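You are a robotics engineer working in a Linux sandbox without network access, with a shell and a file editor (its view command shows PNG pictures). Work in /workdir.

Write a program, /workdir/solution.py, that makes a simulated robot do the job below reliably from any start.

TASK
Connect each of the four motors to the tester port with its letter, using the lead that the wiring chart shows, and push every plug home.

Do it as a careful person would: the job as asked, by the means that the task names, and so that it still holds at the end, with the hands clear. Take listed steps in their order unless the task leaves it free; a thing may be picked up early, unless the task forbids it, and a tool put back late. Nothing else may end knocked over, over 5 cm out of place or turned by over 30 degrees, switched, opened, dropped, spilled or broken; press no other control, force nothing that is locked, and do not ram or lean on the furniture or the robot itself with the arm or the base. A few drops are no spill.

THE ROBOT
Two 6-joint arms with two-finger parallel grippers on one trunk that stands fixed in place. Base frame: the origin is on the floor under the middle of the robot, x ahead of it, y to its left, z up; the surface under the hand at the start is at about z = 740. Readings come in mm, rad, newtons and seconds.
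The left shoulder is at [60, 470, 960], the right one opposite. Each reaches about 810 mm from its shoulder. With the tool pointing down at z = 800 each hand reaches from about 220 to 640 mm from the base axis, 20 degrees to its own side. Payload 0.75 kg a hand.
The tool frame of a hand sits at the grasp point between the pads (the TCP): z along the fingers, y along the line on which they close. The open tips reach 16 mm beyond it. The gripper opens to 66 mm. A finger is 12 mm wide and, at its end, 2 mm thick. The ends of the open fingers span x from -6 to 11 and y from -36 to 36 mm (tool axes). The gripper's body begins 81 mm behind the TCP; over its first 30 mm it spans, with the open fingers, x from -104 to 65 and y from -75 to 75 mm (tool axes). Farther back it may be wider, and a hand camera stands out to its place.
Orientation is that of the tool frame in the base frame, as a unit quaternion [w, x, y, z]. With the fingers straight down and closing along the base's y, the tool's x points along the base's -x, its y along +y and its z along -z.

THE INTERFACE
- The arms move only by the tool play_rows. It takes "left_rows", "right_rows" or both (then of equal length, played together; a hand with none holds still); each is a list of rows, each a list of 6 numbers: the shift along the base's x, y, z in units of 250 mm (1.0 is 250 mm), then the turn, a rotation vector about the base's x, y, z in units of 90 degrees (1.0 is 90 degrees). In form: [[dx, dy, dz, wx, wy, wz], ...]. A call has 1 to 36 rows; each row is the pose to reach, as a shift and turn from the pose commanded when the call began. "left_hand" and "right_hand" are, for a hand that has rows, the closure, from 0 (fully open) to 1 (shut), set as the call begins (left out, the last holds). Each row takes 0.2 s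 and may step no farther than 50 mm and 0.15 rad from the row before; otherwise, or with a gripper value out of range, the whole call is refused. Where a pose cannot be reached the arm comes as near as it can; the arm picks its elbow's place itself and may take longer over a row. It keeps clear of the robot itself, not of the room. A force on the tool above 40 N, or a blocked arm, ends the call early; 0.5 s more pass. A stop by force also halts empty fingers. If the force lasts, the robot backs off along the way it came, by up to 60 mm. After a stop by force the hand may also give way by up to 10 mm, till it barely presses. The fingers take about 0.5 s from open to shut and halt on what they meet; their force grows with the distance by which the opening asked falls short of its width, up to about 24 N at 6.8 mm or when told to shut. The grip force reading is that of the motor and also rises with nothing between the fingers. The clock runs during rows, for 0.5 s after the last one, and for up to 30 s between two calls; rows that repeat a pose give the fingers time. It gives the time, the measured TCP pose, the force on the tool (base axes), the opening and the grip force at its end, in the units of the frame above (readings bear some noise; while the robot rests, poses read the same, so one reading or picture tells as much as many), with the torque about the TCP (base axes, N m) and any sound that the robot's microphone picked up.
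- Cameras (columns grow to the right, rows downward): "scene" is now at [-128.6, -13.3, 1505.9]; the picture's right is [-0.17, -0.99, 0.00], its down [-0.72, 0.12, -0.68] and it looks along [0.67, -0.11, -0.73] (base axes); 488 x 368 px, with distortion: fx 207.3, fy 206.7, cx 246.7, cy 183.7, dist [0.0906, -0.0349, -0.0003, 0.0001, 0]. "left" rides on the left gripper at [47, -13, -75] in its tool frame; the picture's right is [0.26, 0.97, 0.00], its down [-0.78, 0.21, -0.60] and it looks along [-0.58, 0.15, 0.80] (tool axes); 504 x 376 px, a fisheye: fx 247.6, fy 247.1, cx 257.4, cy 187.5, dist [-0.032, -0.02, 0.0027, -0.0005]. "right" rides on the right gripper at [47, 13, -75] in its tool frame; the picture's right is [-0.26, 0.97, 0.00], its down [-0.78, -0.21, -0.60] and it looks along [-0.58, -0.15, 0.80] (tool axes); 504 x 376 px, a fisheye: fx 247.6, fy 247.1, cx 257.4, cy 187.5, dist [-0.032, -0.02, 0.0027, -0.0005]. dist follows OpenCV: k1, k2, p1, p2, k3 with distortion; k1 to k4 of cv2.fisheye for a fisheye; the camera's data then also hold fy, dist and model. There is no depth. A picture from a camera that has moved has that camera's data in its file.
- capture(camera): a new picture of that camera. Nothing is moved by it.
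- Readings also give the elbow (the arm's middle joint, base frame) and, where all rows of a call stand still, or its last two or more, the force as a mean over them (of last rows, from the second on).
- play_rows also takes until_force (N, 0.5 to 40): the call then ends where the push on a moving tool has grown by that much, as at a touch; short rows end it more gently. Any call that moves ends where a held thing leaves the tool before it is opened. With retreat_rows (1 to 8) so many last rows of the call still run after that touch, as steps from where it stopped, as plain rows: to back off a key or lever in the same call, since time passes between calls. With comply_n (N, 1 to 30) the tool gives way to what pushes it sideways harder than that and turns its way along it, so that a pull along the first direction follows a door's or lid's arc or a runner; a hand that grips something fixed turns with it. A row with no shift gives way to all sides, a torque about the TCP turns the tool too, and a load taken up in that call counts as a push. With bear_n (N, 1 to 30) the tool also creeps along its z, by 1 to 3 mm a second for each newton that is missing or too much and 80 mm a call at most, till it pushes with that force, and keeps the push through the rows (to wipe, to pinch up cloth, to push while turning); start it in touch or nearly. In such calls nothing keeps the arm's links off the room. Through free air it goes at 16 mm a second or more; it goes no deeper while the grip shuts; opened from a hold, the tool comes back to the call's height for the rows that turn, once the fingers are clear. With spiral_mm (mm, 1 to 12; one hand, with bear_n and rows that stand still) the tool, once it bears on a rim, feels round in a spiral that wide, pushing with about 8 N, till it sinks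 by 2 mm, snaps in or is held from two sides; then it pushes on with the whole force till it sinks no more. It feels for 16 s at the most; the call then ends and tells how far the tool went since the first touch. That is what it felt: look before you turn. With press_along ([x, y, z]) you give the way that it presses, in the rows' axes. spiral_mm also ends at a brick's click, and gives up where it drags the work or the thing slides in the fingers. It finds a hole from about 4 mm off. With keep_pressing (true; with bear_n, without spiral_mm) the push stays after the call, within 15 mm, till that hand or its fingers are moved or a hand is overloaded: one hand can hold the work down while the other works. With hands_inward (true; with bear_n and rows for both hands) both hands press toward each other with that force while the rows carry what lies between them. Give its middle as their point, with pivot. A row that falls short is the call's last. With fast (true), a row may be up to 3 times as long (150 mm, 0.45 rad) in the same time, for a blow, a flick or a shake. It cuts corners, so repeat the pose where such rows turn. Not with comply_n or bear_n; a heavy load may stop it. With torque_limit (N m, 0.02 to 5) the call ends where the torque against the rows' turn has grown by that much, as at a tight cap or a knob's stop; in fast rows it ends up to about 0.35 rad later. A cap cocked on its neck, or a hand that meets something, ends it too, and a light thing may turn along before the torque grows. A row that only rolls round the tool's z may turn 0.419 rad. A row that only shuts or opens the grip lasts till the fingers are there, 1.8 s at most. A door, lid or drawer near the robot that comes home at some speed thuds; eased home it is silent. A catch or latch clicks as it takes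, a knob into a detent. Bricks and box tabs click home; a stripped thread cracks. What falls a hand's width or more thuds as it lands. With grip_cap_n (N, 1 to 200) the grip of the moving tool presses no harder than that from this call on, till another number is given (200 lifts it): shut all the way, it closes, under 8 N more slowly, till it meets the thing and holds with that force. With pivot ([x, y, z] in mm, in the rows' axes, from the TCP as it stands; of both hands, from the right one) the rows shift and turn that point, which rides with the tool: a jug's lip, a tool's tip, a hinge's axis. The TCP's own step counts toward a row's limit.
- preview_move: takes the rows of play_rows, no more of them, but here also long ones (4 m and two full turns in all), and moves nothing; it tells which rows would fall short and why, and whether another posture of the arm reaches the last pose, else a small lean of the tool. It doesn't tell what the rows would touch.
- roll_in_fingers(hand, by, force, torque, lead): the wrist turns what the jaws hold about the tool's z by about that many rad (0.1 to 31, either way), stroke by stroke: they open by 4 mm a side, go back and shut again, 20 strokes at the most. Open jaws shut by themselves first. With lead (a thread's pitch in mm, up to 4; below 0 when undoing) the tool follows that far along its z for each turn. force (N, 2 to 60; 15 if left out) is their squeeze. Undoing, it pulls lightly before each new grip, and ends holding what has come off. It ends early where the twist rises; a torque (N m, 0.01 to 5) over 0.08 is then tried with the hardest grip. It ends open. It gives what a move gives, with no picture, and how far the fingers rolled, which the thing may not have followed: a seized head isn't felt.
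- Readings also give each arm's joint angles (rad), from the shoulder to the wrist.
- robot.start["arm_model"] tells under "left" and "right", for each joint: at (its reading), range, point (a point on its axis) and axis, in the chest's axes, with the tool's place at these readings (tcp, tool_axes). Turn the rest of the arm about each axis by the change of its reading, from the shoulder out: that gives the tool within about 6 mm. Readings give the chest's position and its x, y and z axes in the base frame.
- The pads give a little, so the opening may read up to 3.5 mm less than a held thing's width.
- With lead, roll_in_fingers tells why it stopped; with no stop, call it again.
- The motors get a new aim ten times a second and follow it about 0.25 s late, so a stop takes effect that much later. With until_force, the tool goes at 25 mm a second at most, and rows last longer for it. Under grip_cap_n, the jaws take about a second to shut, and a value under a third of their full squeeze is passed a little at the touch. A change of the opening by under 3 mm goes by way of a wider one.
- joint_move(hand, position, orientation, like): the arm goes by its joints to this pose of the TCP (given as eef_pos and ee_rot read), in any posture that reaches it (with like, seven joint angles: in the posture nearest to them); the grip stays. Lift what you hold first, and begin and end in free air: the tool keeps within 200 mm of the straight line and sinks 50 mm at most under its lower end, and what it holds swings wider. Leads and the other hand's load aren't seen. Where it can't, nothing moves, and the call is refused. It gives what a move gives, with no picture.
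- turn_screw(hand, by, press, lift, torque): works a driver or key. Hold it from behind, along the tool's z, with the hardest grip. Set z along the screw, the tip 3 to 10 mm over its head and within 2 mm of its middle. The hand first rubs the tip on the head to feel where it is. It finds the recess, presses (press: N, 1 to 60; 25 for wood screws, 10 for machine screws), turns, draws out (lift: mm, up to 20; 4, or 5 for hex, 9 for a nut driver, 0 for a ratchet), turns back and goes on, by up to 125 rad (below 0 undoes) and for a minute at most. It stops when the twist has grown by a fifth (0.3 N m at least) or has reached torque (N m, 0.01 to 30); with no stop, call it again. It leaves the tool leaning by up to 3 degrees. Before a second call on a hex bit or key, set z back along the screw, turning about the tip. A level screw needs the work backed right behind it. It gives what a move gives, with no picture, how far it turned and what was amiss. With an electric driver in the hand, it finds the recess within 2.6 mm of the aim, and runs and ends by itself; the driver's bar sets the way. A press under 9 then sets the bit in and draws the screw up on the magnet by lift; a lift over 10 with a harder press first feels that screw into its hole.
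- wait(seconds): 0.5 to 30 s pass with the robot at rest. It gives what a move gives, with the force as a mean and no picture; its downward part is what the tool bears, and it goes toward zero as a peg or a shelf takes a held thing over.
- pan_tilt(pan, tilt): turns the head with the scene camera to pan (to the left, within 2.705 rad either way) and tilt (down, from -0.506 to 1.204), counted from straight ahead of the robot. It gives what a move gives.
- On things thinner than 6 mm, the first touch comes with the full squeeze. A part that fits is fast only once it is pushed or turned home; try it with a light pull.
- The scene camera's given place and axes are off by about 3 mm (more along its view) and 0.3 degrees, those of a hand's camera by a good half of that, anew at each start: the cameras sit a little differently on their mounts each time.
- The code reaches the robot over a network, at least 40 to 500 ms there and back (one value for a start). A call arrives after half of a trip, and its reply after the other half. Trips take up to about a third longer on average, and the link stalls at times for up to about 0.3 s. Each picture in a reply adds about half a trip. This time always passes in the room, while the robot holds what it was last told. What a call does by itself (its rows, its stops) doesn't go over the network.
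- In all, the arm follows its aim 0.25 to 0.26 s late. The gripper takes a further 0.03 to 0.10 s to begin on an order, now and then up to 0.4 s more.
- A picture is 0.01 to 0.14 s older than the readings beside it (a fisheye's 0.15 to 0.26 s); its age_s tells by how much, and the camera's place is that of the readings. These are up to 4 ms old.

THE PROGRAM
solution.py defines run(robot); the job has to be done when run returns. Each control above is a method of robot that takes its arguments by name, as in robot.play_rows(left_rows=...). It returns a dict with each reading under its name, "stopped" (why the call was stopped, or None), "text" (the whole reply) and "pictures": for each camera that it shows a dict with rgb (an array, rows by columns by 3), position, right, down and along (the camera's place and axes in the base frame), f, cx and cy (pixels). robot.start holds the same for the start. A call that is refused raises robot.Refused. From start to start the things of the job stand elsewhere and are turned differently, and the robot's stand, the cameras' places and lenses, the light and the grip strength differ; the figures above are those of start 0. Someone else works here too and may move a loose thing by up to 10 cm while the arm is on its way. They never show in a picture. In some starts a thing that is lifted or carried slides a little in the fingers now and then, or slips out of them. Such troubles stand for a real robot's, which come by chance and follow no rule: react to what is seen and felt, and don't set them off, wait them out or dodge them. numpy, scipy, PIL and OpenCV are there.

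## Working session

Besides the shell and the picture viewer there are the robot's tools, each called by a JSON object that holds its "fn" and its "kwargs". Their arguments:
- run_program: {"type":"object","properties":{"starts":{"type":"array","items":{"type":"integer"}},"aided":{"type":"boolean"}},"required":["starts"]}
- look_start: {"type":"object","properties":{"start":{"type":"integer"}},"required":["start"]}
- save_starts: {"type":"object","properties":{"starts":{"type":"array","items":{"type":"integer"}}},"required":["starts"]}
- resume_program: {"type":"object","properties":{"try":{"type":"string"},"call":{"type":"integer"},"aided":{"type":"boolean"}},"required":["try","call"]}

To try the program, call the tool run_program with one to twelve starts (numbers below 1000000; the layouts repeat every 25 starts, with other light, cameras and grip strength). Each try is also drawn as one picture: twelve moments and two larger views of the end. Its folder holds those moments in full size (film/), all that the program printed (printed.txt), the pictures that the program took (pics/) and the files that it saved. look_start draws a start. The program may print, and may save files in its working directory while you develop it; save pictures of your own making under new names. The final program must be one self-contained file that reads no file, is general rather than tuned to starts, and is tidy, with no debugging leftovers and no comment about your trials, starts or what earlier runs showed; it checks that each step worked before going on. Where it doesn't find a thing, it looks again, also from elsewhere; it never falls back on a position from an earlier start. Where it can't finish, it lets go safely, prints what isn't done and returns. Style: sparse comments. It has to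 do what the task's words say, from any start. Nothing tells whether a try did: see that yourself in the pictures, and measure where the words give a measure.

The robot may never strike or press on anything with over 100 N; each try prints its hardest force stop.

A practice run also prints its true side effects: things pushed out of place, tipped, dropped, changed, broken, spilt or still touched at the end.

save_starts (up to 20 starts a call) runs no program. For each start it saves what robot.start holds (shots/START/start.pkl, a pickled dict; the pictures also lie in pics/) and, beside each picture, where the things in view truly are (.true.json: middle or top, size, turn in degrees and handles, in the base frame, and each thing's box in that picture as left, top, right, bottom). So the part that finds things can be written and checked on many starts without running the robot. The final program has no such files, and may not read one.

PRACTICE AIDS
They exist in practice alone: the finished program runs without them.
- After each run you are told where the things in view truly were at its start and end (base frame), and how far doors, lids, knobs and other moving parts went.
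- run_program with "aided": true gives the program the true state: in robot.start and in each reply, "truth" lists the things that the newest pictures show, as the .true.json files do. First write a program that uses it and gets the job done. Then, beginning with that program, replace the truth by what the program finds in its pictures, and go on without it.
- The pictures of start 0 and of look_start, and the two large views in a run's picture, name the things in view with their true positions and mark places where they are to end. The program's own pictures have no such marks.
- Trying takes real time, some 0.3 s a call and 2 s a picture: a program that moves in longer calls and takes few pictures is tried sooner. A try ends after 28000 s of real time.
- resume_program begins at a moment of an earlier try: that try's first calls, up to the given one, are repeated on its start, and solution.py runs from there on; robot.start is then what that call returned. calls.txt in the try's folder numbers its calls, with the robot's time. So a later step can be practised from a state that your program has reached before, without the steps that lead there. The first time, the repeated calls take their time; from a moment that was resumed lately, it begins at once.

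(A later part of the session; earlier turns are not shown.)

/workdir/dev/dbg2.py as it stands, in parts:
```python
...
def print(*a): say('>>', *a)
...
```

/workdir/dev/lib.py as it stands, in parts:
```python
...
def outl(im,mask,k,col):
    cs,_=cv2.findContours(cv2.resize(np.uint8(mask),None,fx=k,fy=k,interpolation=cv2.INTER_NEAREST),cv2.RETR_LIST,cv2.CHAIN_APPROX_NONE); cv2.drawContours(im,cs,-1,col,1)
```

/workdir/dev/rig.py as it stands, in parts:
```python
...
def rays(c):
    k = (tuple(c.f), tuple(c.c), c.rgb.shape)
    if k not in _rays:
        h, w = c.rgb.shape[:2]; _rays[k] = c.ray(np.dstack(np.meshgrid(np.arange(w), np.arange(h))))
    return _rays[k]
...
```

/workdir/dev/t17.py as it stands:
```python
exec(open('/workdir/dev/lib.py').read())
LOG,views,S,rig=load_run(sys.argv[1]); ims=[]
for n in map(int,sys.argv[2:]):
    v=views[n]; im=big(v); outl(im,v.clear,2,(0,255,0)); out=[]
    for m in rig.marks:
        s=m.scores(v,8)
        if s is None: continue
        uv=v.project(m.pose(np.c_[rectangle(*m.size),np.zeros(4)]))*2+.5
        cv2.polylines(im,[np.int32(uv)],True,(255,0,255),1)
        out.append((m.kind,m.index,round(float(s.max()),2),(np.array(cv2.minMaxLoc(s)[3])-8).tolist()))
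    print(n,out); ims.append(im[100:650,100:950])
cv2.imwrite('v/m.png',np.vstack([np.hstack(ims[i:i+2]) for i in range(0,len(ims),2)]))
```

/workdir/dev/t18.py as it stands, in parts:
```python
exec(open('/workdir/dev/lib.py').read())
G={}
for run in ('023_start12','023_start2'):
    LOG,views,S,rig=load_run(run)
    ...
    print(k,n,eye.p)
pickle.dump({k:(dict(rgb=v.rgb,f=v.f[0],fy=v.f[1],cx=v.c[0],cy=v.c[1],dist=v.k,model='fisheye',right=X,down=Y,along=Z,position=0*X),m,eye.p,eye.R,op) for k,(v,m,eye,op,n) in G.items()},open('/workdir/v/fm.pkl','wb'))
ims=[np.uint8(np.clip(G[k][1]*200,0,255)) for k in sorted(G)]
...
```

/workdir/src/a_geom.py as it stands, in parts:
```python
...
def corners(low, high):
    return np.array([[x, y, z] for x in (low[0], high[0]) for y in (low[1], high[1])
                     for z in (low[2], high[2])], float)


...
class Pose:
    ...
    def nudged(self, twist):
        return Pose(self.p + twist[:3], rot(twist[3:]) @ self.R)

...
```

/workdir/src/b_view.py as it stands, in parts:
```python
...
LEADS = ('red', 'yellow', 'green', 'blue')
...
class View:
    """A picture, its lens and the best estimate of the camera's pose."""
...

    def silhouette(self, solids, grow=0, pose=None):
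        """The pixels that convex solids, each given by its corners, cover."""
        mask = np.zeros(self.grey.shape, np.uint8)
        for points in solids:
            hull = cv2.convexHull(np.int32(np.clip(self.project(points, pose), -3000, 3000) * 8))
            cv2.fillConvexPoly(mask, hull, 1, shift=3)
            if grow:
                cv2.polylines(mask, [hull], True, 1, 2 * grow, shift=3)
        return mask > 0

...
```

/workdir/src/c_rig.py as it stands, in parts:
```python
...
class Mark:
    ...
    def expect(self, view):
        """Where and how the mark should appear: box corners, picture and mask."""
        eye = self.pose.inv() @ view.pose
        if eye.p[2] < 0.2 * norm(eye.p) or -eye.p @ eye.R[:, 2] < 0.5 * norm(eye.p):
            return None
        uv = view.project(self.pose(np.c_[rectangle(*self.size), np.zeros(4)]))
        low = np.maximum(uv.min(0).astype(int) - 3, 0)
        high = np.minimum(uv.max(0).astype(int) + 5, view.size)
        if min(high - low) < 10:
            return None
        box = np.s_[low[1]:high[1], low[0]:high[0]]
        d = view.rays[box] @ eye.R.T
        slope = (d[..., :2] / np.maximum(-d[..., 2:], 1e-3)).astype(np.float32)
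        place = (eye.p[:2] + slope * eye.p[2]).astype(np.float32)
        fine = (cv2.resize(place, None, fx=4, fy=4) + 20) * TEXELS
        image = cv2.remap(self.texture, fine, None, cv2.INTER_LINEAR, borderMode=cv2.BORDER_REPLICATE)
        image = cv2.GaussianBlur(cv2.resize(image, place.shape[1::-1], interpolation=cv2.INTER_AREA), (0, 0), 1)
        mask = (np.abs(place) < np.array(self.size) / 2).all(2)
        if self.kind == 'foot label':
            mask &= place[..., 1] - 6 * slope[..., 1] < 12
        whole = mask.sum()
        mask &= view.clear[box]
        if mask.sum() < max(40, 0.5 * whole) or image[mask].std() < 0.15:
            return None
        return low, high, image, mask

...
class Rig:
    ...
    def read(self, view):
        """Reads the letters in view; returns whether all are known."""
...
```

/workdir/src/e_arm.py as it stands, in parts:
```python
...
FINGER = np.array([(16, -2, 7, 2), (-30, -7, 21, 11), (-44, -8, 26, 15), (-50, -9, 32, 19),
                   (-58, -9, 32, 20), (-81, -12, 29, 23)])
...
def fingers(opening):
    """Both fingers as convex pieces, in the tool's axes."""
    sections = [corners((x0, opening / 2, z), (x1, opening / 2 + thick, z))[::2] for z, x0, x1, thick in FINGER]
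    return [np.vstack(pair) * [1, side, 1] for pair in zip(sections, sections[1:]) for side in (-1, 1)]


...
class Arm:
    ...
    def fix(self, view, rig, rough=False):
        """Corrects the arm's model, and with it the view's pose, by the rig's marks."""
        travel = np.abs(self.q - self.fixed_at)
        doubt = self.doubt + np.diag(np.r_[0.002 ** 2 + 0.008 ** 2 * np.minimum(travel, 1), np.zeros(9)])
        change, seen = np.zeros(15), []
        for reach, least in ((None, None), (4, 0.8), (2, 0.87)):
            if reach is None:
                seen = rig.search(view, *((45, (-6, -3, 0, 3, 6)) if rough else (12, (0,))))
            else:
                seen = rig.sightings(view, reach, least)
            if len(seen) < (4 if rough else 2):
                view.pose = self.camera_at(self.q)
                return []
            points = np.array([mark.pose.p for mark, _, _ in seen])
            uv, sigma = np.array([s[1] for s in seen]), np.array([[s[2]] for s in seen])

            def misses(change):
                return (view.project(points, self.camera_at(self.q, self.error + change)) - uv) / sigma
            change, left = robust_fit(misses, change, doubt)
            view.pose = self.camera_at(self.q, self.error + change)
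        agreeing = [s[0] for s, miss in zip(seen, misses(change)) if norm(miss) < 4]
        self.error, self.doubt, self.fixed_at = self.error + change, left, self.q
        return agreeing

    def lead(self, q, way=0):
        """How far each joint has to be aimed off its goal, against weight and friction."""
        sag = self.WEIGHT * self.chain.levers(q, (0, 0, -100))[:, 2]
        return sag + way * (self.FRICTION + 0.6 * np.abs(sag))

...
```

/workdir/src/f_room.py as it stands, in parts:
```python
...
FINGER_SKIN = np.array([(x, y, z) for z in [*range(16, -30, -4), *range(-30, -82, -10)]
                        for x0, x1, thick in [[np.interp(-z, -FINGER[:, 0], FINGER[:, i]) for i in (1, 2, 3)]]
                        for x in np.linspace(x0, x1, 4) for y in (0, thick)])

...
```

View /workdir/v/m.png

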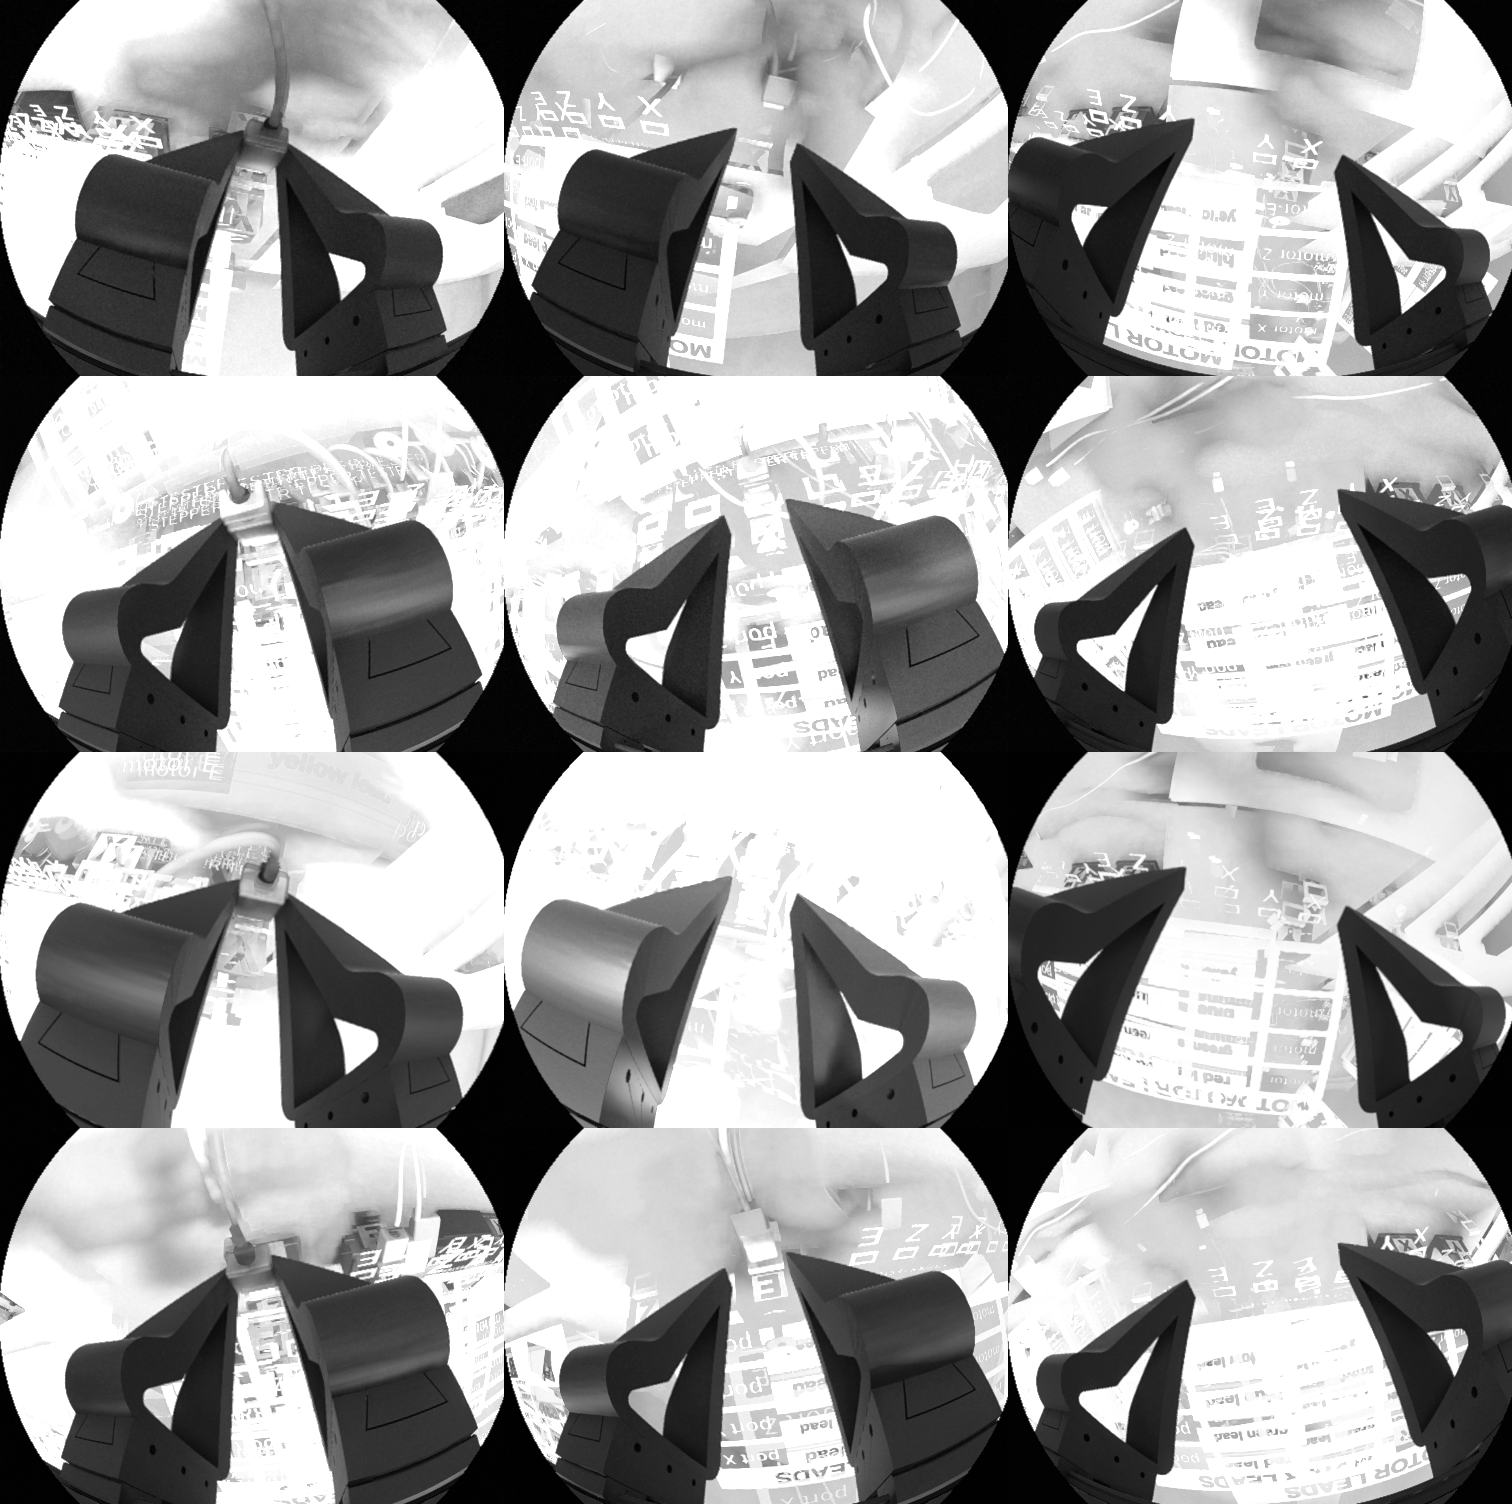

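```bash
cd /workdir; cat > dev/t19.py <<'E'
exec(open('/workdir/dev/lib.py').read())
from scipy import ndimage
D=pickle.load(open('v/fm.pkl','rb')); K=sorted(D); T={}
for k in K:
    pic,m,p,R,op=D[k]; v=View(pic)
    thr={('023_start12','left'):.4,('023_start12','right'):.62,('023_start2','left'):.72,('023_start2','right'):.55}[k[:2]]
    dark=cv2.morphologyEx(np.uint8(m<thr),cv2.MORPH_OPEN,np.ones((3,3)))>0
    dark=ndimage.binary_fill_holes(dark&(v.rays[...,2]>.45))
    use=v.open.copy(); use[:100]=0
    T[k]=(v,dark,use,Pose(p,R),op)
cams=sorted({k[:2] for k in K})
F0=np.array([(16,-2,7,2),(-8,-5,13,7),(-30,-7,19,11),(-43,-8,21,15),(-47,-9,26,17),(-54,-9,28,18),(-62,-9,24,20),(-81,-12,20,23)],float)
def cost(F,E,show=False):
    global FINGER; FINGER=F; c=0; ims=[]
    for k in K:
        v,dark,use,eye,op=T[k]; e=E[cams.index(k[:2])]
        s=v.silhouette(fingers(op),pose=eye.nudged(np.r_[e[:3],e[3:]/100]))
        w=np.clip((380-np.arange(376))/200,.3,1)[:,None]
        c+=((dark&~s&use)*w).sum()*1.5+((s&~dark&use)*w).sum()
        if show:
            im=np.uint8(np.clip(D[k][1]*200,0,255))[...,None].repeat(3,2); outl(im,s,1,(0,0,255)); ims.append(im[80:])
    if show: cv2.imwrite('v/m.png',np.vstack([np.hstack(ims[i:i+3]) for i in range(0,12,3)]))
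    return c+(E**2).sum()*300
F=F0.copy(); E=np.zeros((4,6)); best=cost(F,E); print(best)
for step in (2,2,1,1,1,.5,.5,.25):
    for i in range(1,len(F)):
        for j in range(4):
            if (i,j)==(len(F)-1,0): continue
            for d in (step,-step):
                while 1:
                    G=F.copy(); G[i,j]+=d
                    if (np.diff(G[:,0])>-1).any(): break
                    c=cost(G,E)
                    if c<best-5: best,F=c,G
                    else: break
    for i in range(4):
        for j in range(6):
            for d in (step/2,-step/2):
                while 1:
                    G=E.copy(); G[i,j]+=d; c=cost(F,G)
                    if c<best: best,E=c,G
                    else: break
    print(best)
print(F,E); cost(F,E*0,True)
E
time python3 dev/t19.py
```

```text
107348.3375
68418.20749999999
65304.28999999999
60872.4125
59282.915
58497.3825
58088.0575
57907.9225
57611.6525
[[ 16.    -2.     7.     2.  ]
 [ -3.5   -3.5   13.     7.5 ]
 [-29.    -7.5   19.    16.  ]
 [-39.5   -8.5   20.75  21.5 ]
 [-43.    -8.25  24.    30.75]
 [-57.5  -10.5   26.5   24.  ]
 [-63.5   -3.    24.    21.  ]
 [-81.   -16.    -7.5   55.  ]] [[ 0.88  1.25  0.    0.5   0.    0.  ]
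 [ 1.   -1.   -0.75 -0.5   0.    0.  ]
 [ 0.12  1.    0.75  0.5   0.    0.  ]
 [ 1.   -0.88 -0.5  -0.38  0.    0.  ]]
real	0m11.212s
user	0m11.295s
sys	0m0.076s
```

View /workdir/v/m.png

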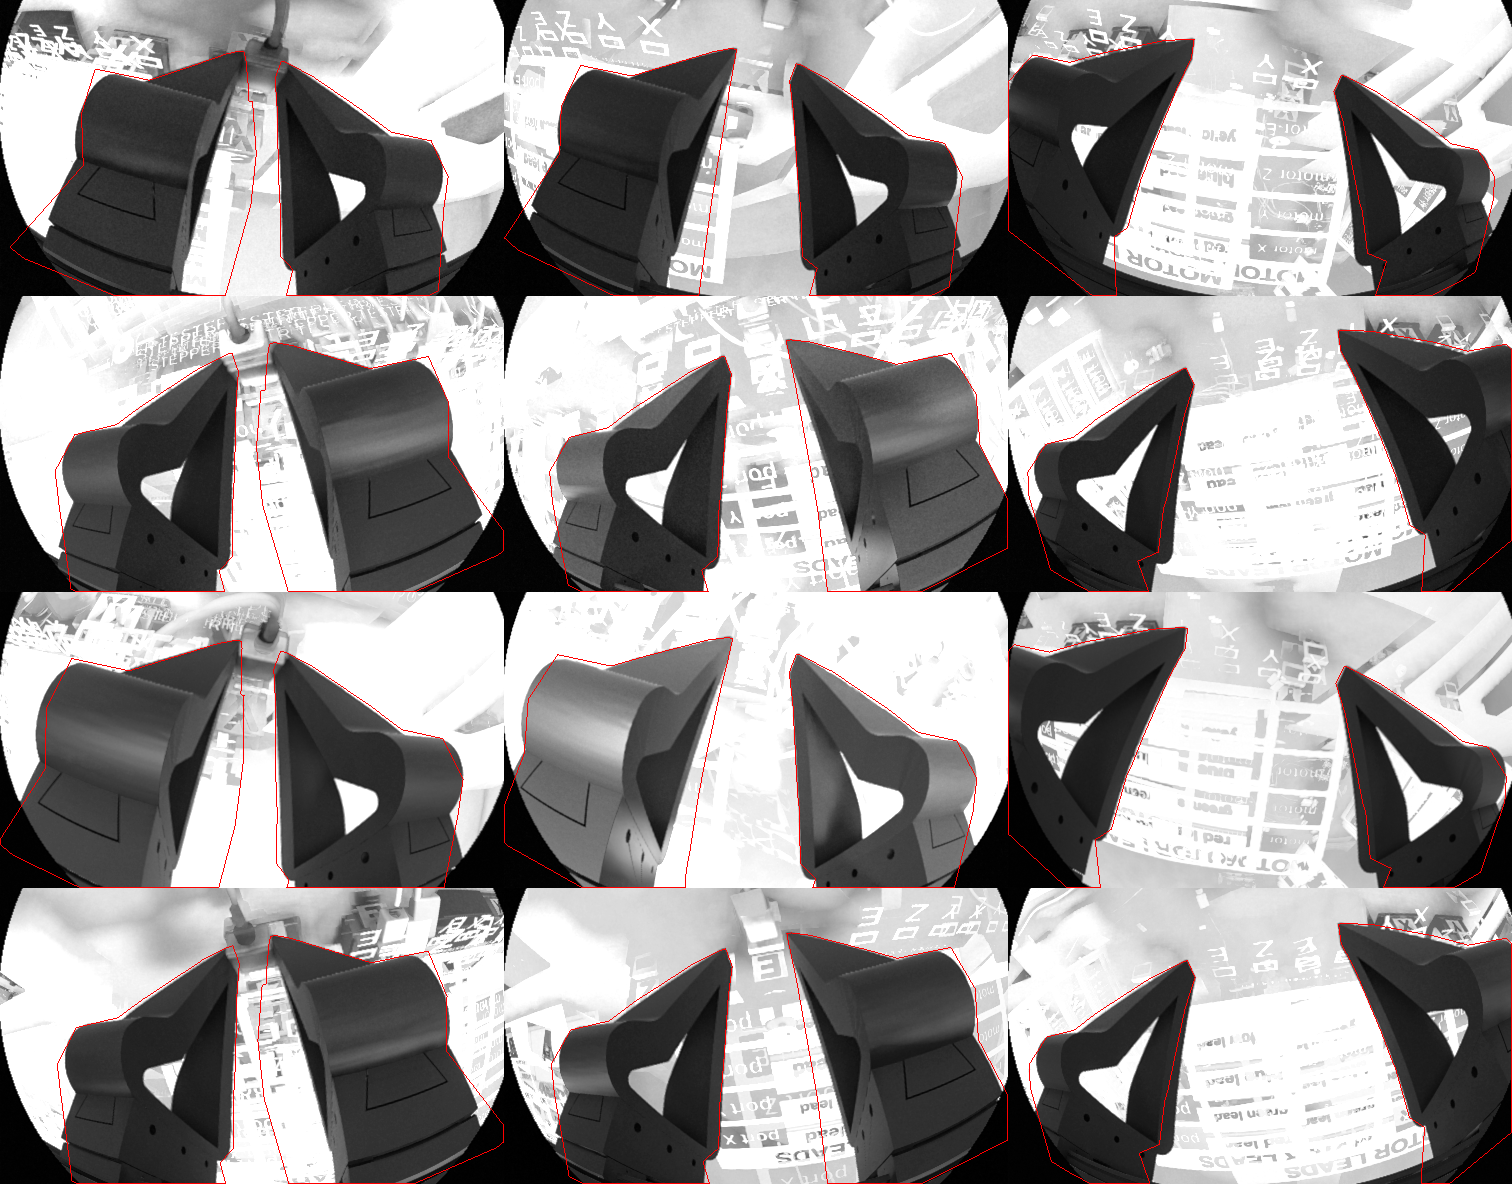

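```bash
cd /workdir; python3 - <<'E'
s=open('dev/t19.py').read()
s=s.replace("F0=np.array([(16,-2,7,2),(-8,-5,13,7),(-30,-7,19,11),(-43,-8,21,15),(-47,-9,26,17),(-54,-9,28,18),(-62,-9,24,20),(-81,-12,20,23)],float)",
"""F0=np.array([(16,-2,7,2,0),(-30,-7,19,14,3),(-40,-8,21,18,4),(-44,-9,26,26,5),(-56,-9,28,25,6),(-63,-9,24,22,6),(-81,-12,15,30,6)],float)
def fingers(opening):
    sections = [np.array([(x0, 0, z), (x1, inset, z), (x1, thick, z), (x0, thick, z)]) + Y*opening/2 for z, x0, x1, thick, inset in FINGER]
    return [np.vstack(pair) * [1, side, 1] for pair in zip(sections, sections[1:]) for side in (-1, 1)]""")
s=s.replace("for j in range(4):\n            if","for j in range(5):\n            if").replace("(2,2,1,1,1,.5,.5,.25)","(2,2,2,1,1,1,2,1,1,.5,.5,1,.5)")
open('dev/t19.py','w').write(s)
E
python3 dev/t19.py | tail -12
```

```text
48531.09499999999
48094.204999999994
[[ 16.   -2.    7.    2.    0. ]
 [-29.5  -6.5  19.   15.5   3. ]
 [-40.5  -9.   21.   20.5   4. ]
 [-47.   -9.   26.   25.    5.5]
 [-52.  -11.5  26.   27.    6. ]
 [-63.   -7.5  24.   22.    6. ]
 [-81.  -11.   14.5  30.5   6. ]] [[ 0.25  0.25 -0.25  0.25  0.   -0.75]
 [ 0.25 -0.25 -0.5  -0.25  0.    0.75]
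 [ 0.    0.75  0.25  0.25 -0.5  -0.25]
 [ 0.5  -0.25 -0.75 -0.25 -0.25  0.5 ]]
```

View /workdir/v/m.png

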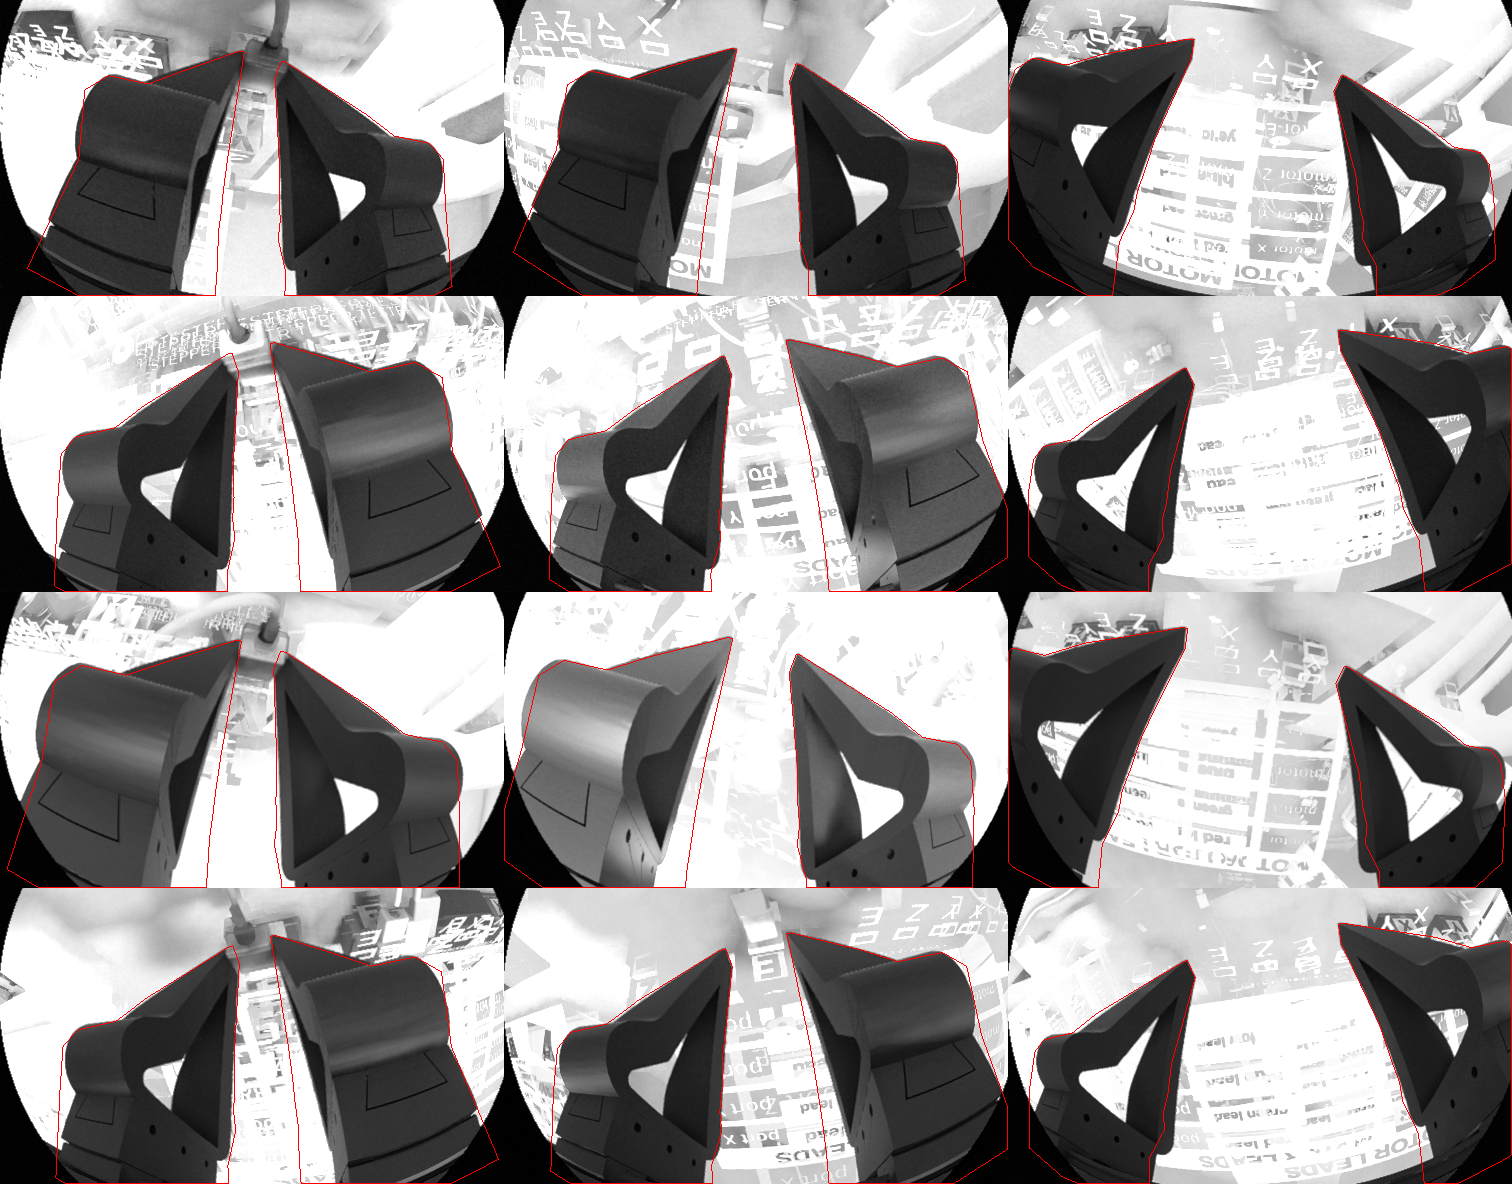

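```bash
cd /workdir; sed -i 's/np.array(\[(x0, 0, z), (x1, inset, z)/np.array([(x0, inset, z), (x1, inset, z)/' dev/t19.py; python3 dev/t19.py | tail -12; python3 -c "
import cv2; im=cv2.imread('v/m.png'); cv2.imwrite('v/m.png',im[:592])"
```

```text
31844.392499999998
31622.1425
[[ 16.   -2.    7.    2.    0. ]
 [-29.  -14.   19.   15.    3.5]
 [-44.5 -23.5  19.5  28.    6. ]
 [-47.  -23.5  26.   25.5   6. ]
 [-54.  -26.   26.   26.    7. ]
 [-62.5 -18.5  23.5  22.5   8. ]
 [-81.  -22.5  15.5  30.    7. ]] [[ 0.    0.    0.25  0.25  0.   -0.5 ]
 [ 0.    0.   -0.25 -0.25  0.    0.5 ]
 [-0.25  0.5   0.5   0.25 -0.25  0.  ]
 [ 0.    0.25 -0.5   0.    0.25  0.25]]
```

View /workdir/v/m.png

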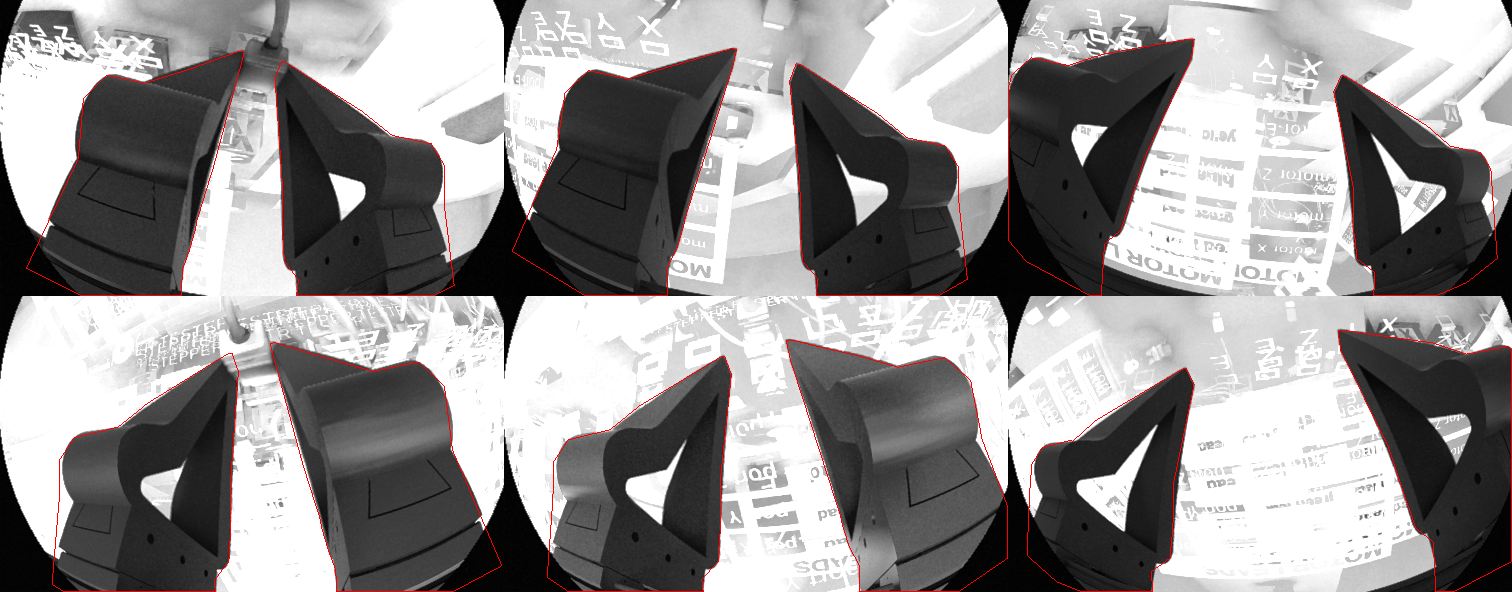

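```bash
cd /workdir; python3 - <<'E'
p='src/e_arm.py'; s=open(p).read()
old=s[:s.index("TIP = ")]
s=s.replace(old,'''# Sections through a finger: place along the tool's z, extent in x, extent outward from the pad.
FINGER = np.array([(16, -2, 7, 0, 2), (-29, -14, 19, 3.5, 15), (-44, -23, 20, 6, 27), (-47, -24, 26, 6, 26),
                   (-54, -26, 26, 7, 26), (-63, -19, 24, 8, 23), (-81, -22, 16, 7, 30)])
''')
s=s.replace("sections = [corners((x0, opening / 2, z), (x1, opening / 2 + thick, z))[::2] for z, x0, x1, thick in FINGER]",
"sections = [corners((x0, y0, z), (x1, y1, z))[::2] + Y * opening / 2 for z, x0, x1, y0, y1 in FINGER]")
s=s.replace("if len(seen) < (4 if rough else 2):","if len(seen) < (4 if rough else 1):")
open(p,'w').write(s)
p='src/f_room.py'; s=open(p).read()
s=s.replace("""for x0, x1, thick in [[np.interp(-z, -FINGER[:, 0], FINGER[:, i]) for i in (1, 2, 3)]]
                        for x in np.linspace(x0, x1, 4) for y in (0, thick)])""","""for x0, x1, *ys in [[np.interp(-z, -FINGER[:, 0], column) for column in FINGER.T[1:]]]
                        for x in np.linspace(x0, x1, 4) for y in ys])""")
open(p,'w').write(s)
p='src/c_rig.py'; s=open(p).read()
s=s.replace("""        mask &= view.clear[box]
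        if mask.sum() < max(40, 0.5 * whole)""","""        mask &= view.clear[box] & ~view.leads()[box]
        if mask.sum() < max(40, min(0.5 * whole, 600))""")
open(p,'w').write(s)
p='src/b_view.py'; s=open(p).read()
s=s.replace("""    def silhouette(""","""    def leads(self):
        \"\"\"The pixels on and next to any lead.\"\"\"
        if LEADS not in self.maps:
            self.maps[LEADS] = cv2.dilate(np.uint8(sum(map(self.share, LEADS)) > 0.45), np.ones((5, 5))) > 0
        return self.maps[LEADS]

    def silhouette(""")
open(p,'w').write(s)
E
sed -i 's/outl(im,v.clear,2/outl(im,v.clear\&~v.leads(),2/' dev/t17.py; python3 dev/t17.py 023_start12 303 305 416 500
```

```text
303 [('port', 0, 0.98, [-2, -1]), ('port letter', 3, 0.94, [-1, -1]), ('head label', 2, 0.91, [0, -2])]
305 [('port', 0, 0.96, [-4, -1]), ('port letter', 3, 0.85, [-4, 0])]
416 [('port', 0, 0.75, [3, -5]), ('port letter', 0, 0.94, [-2, -4])]
500 [('port letter', 1, 0.93, [-1, -3])]
```

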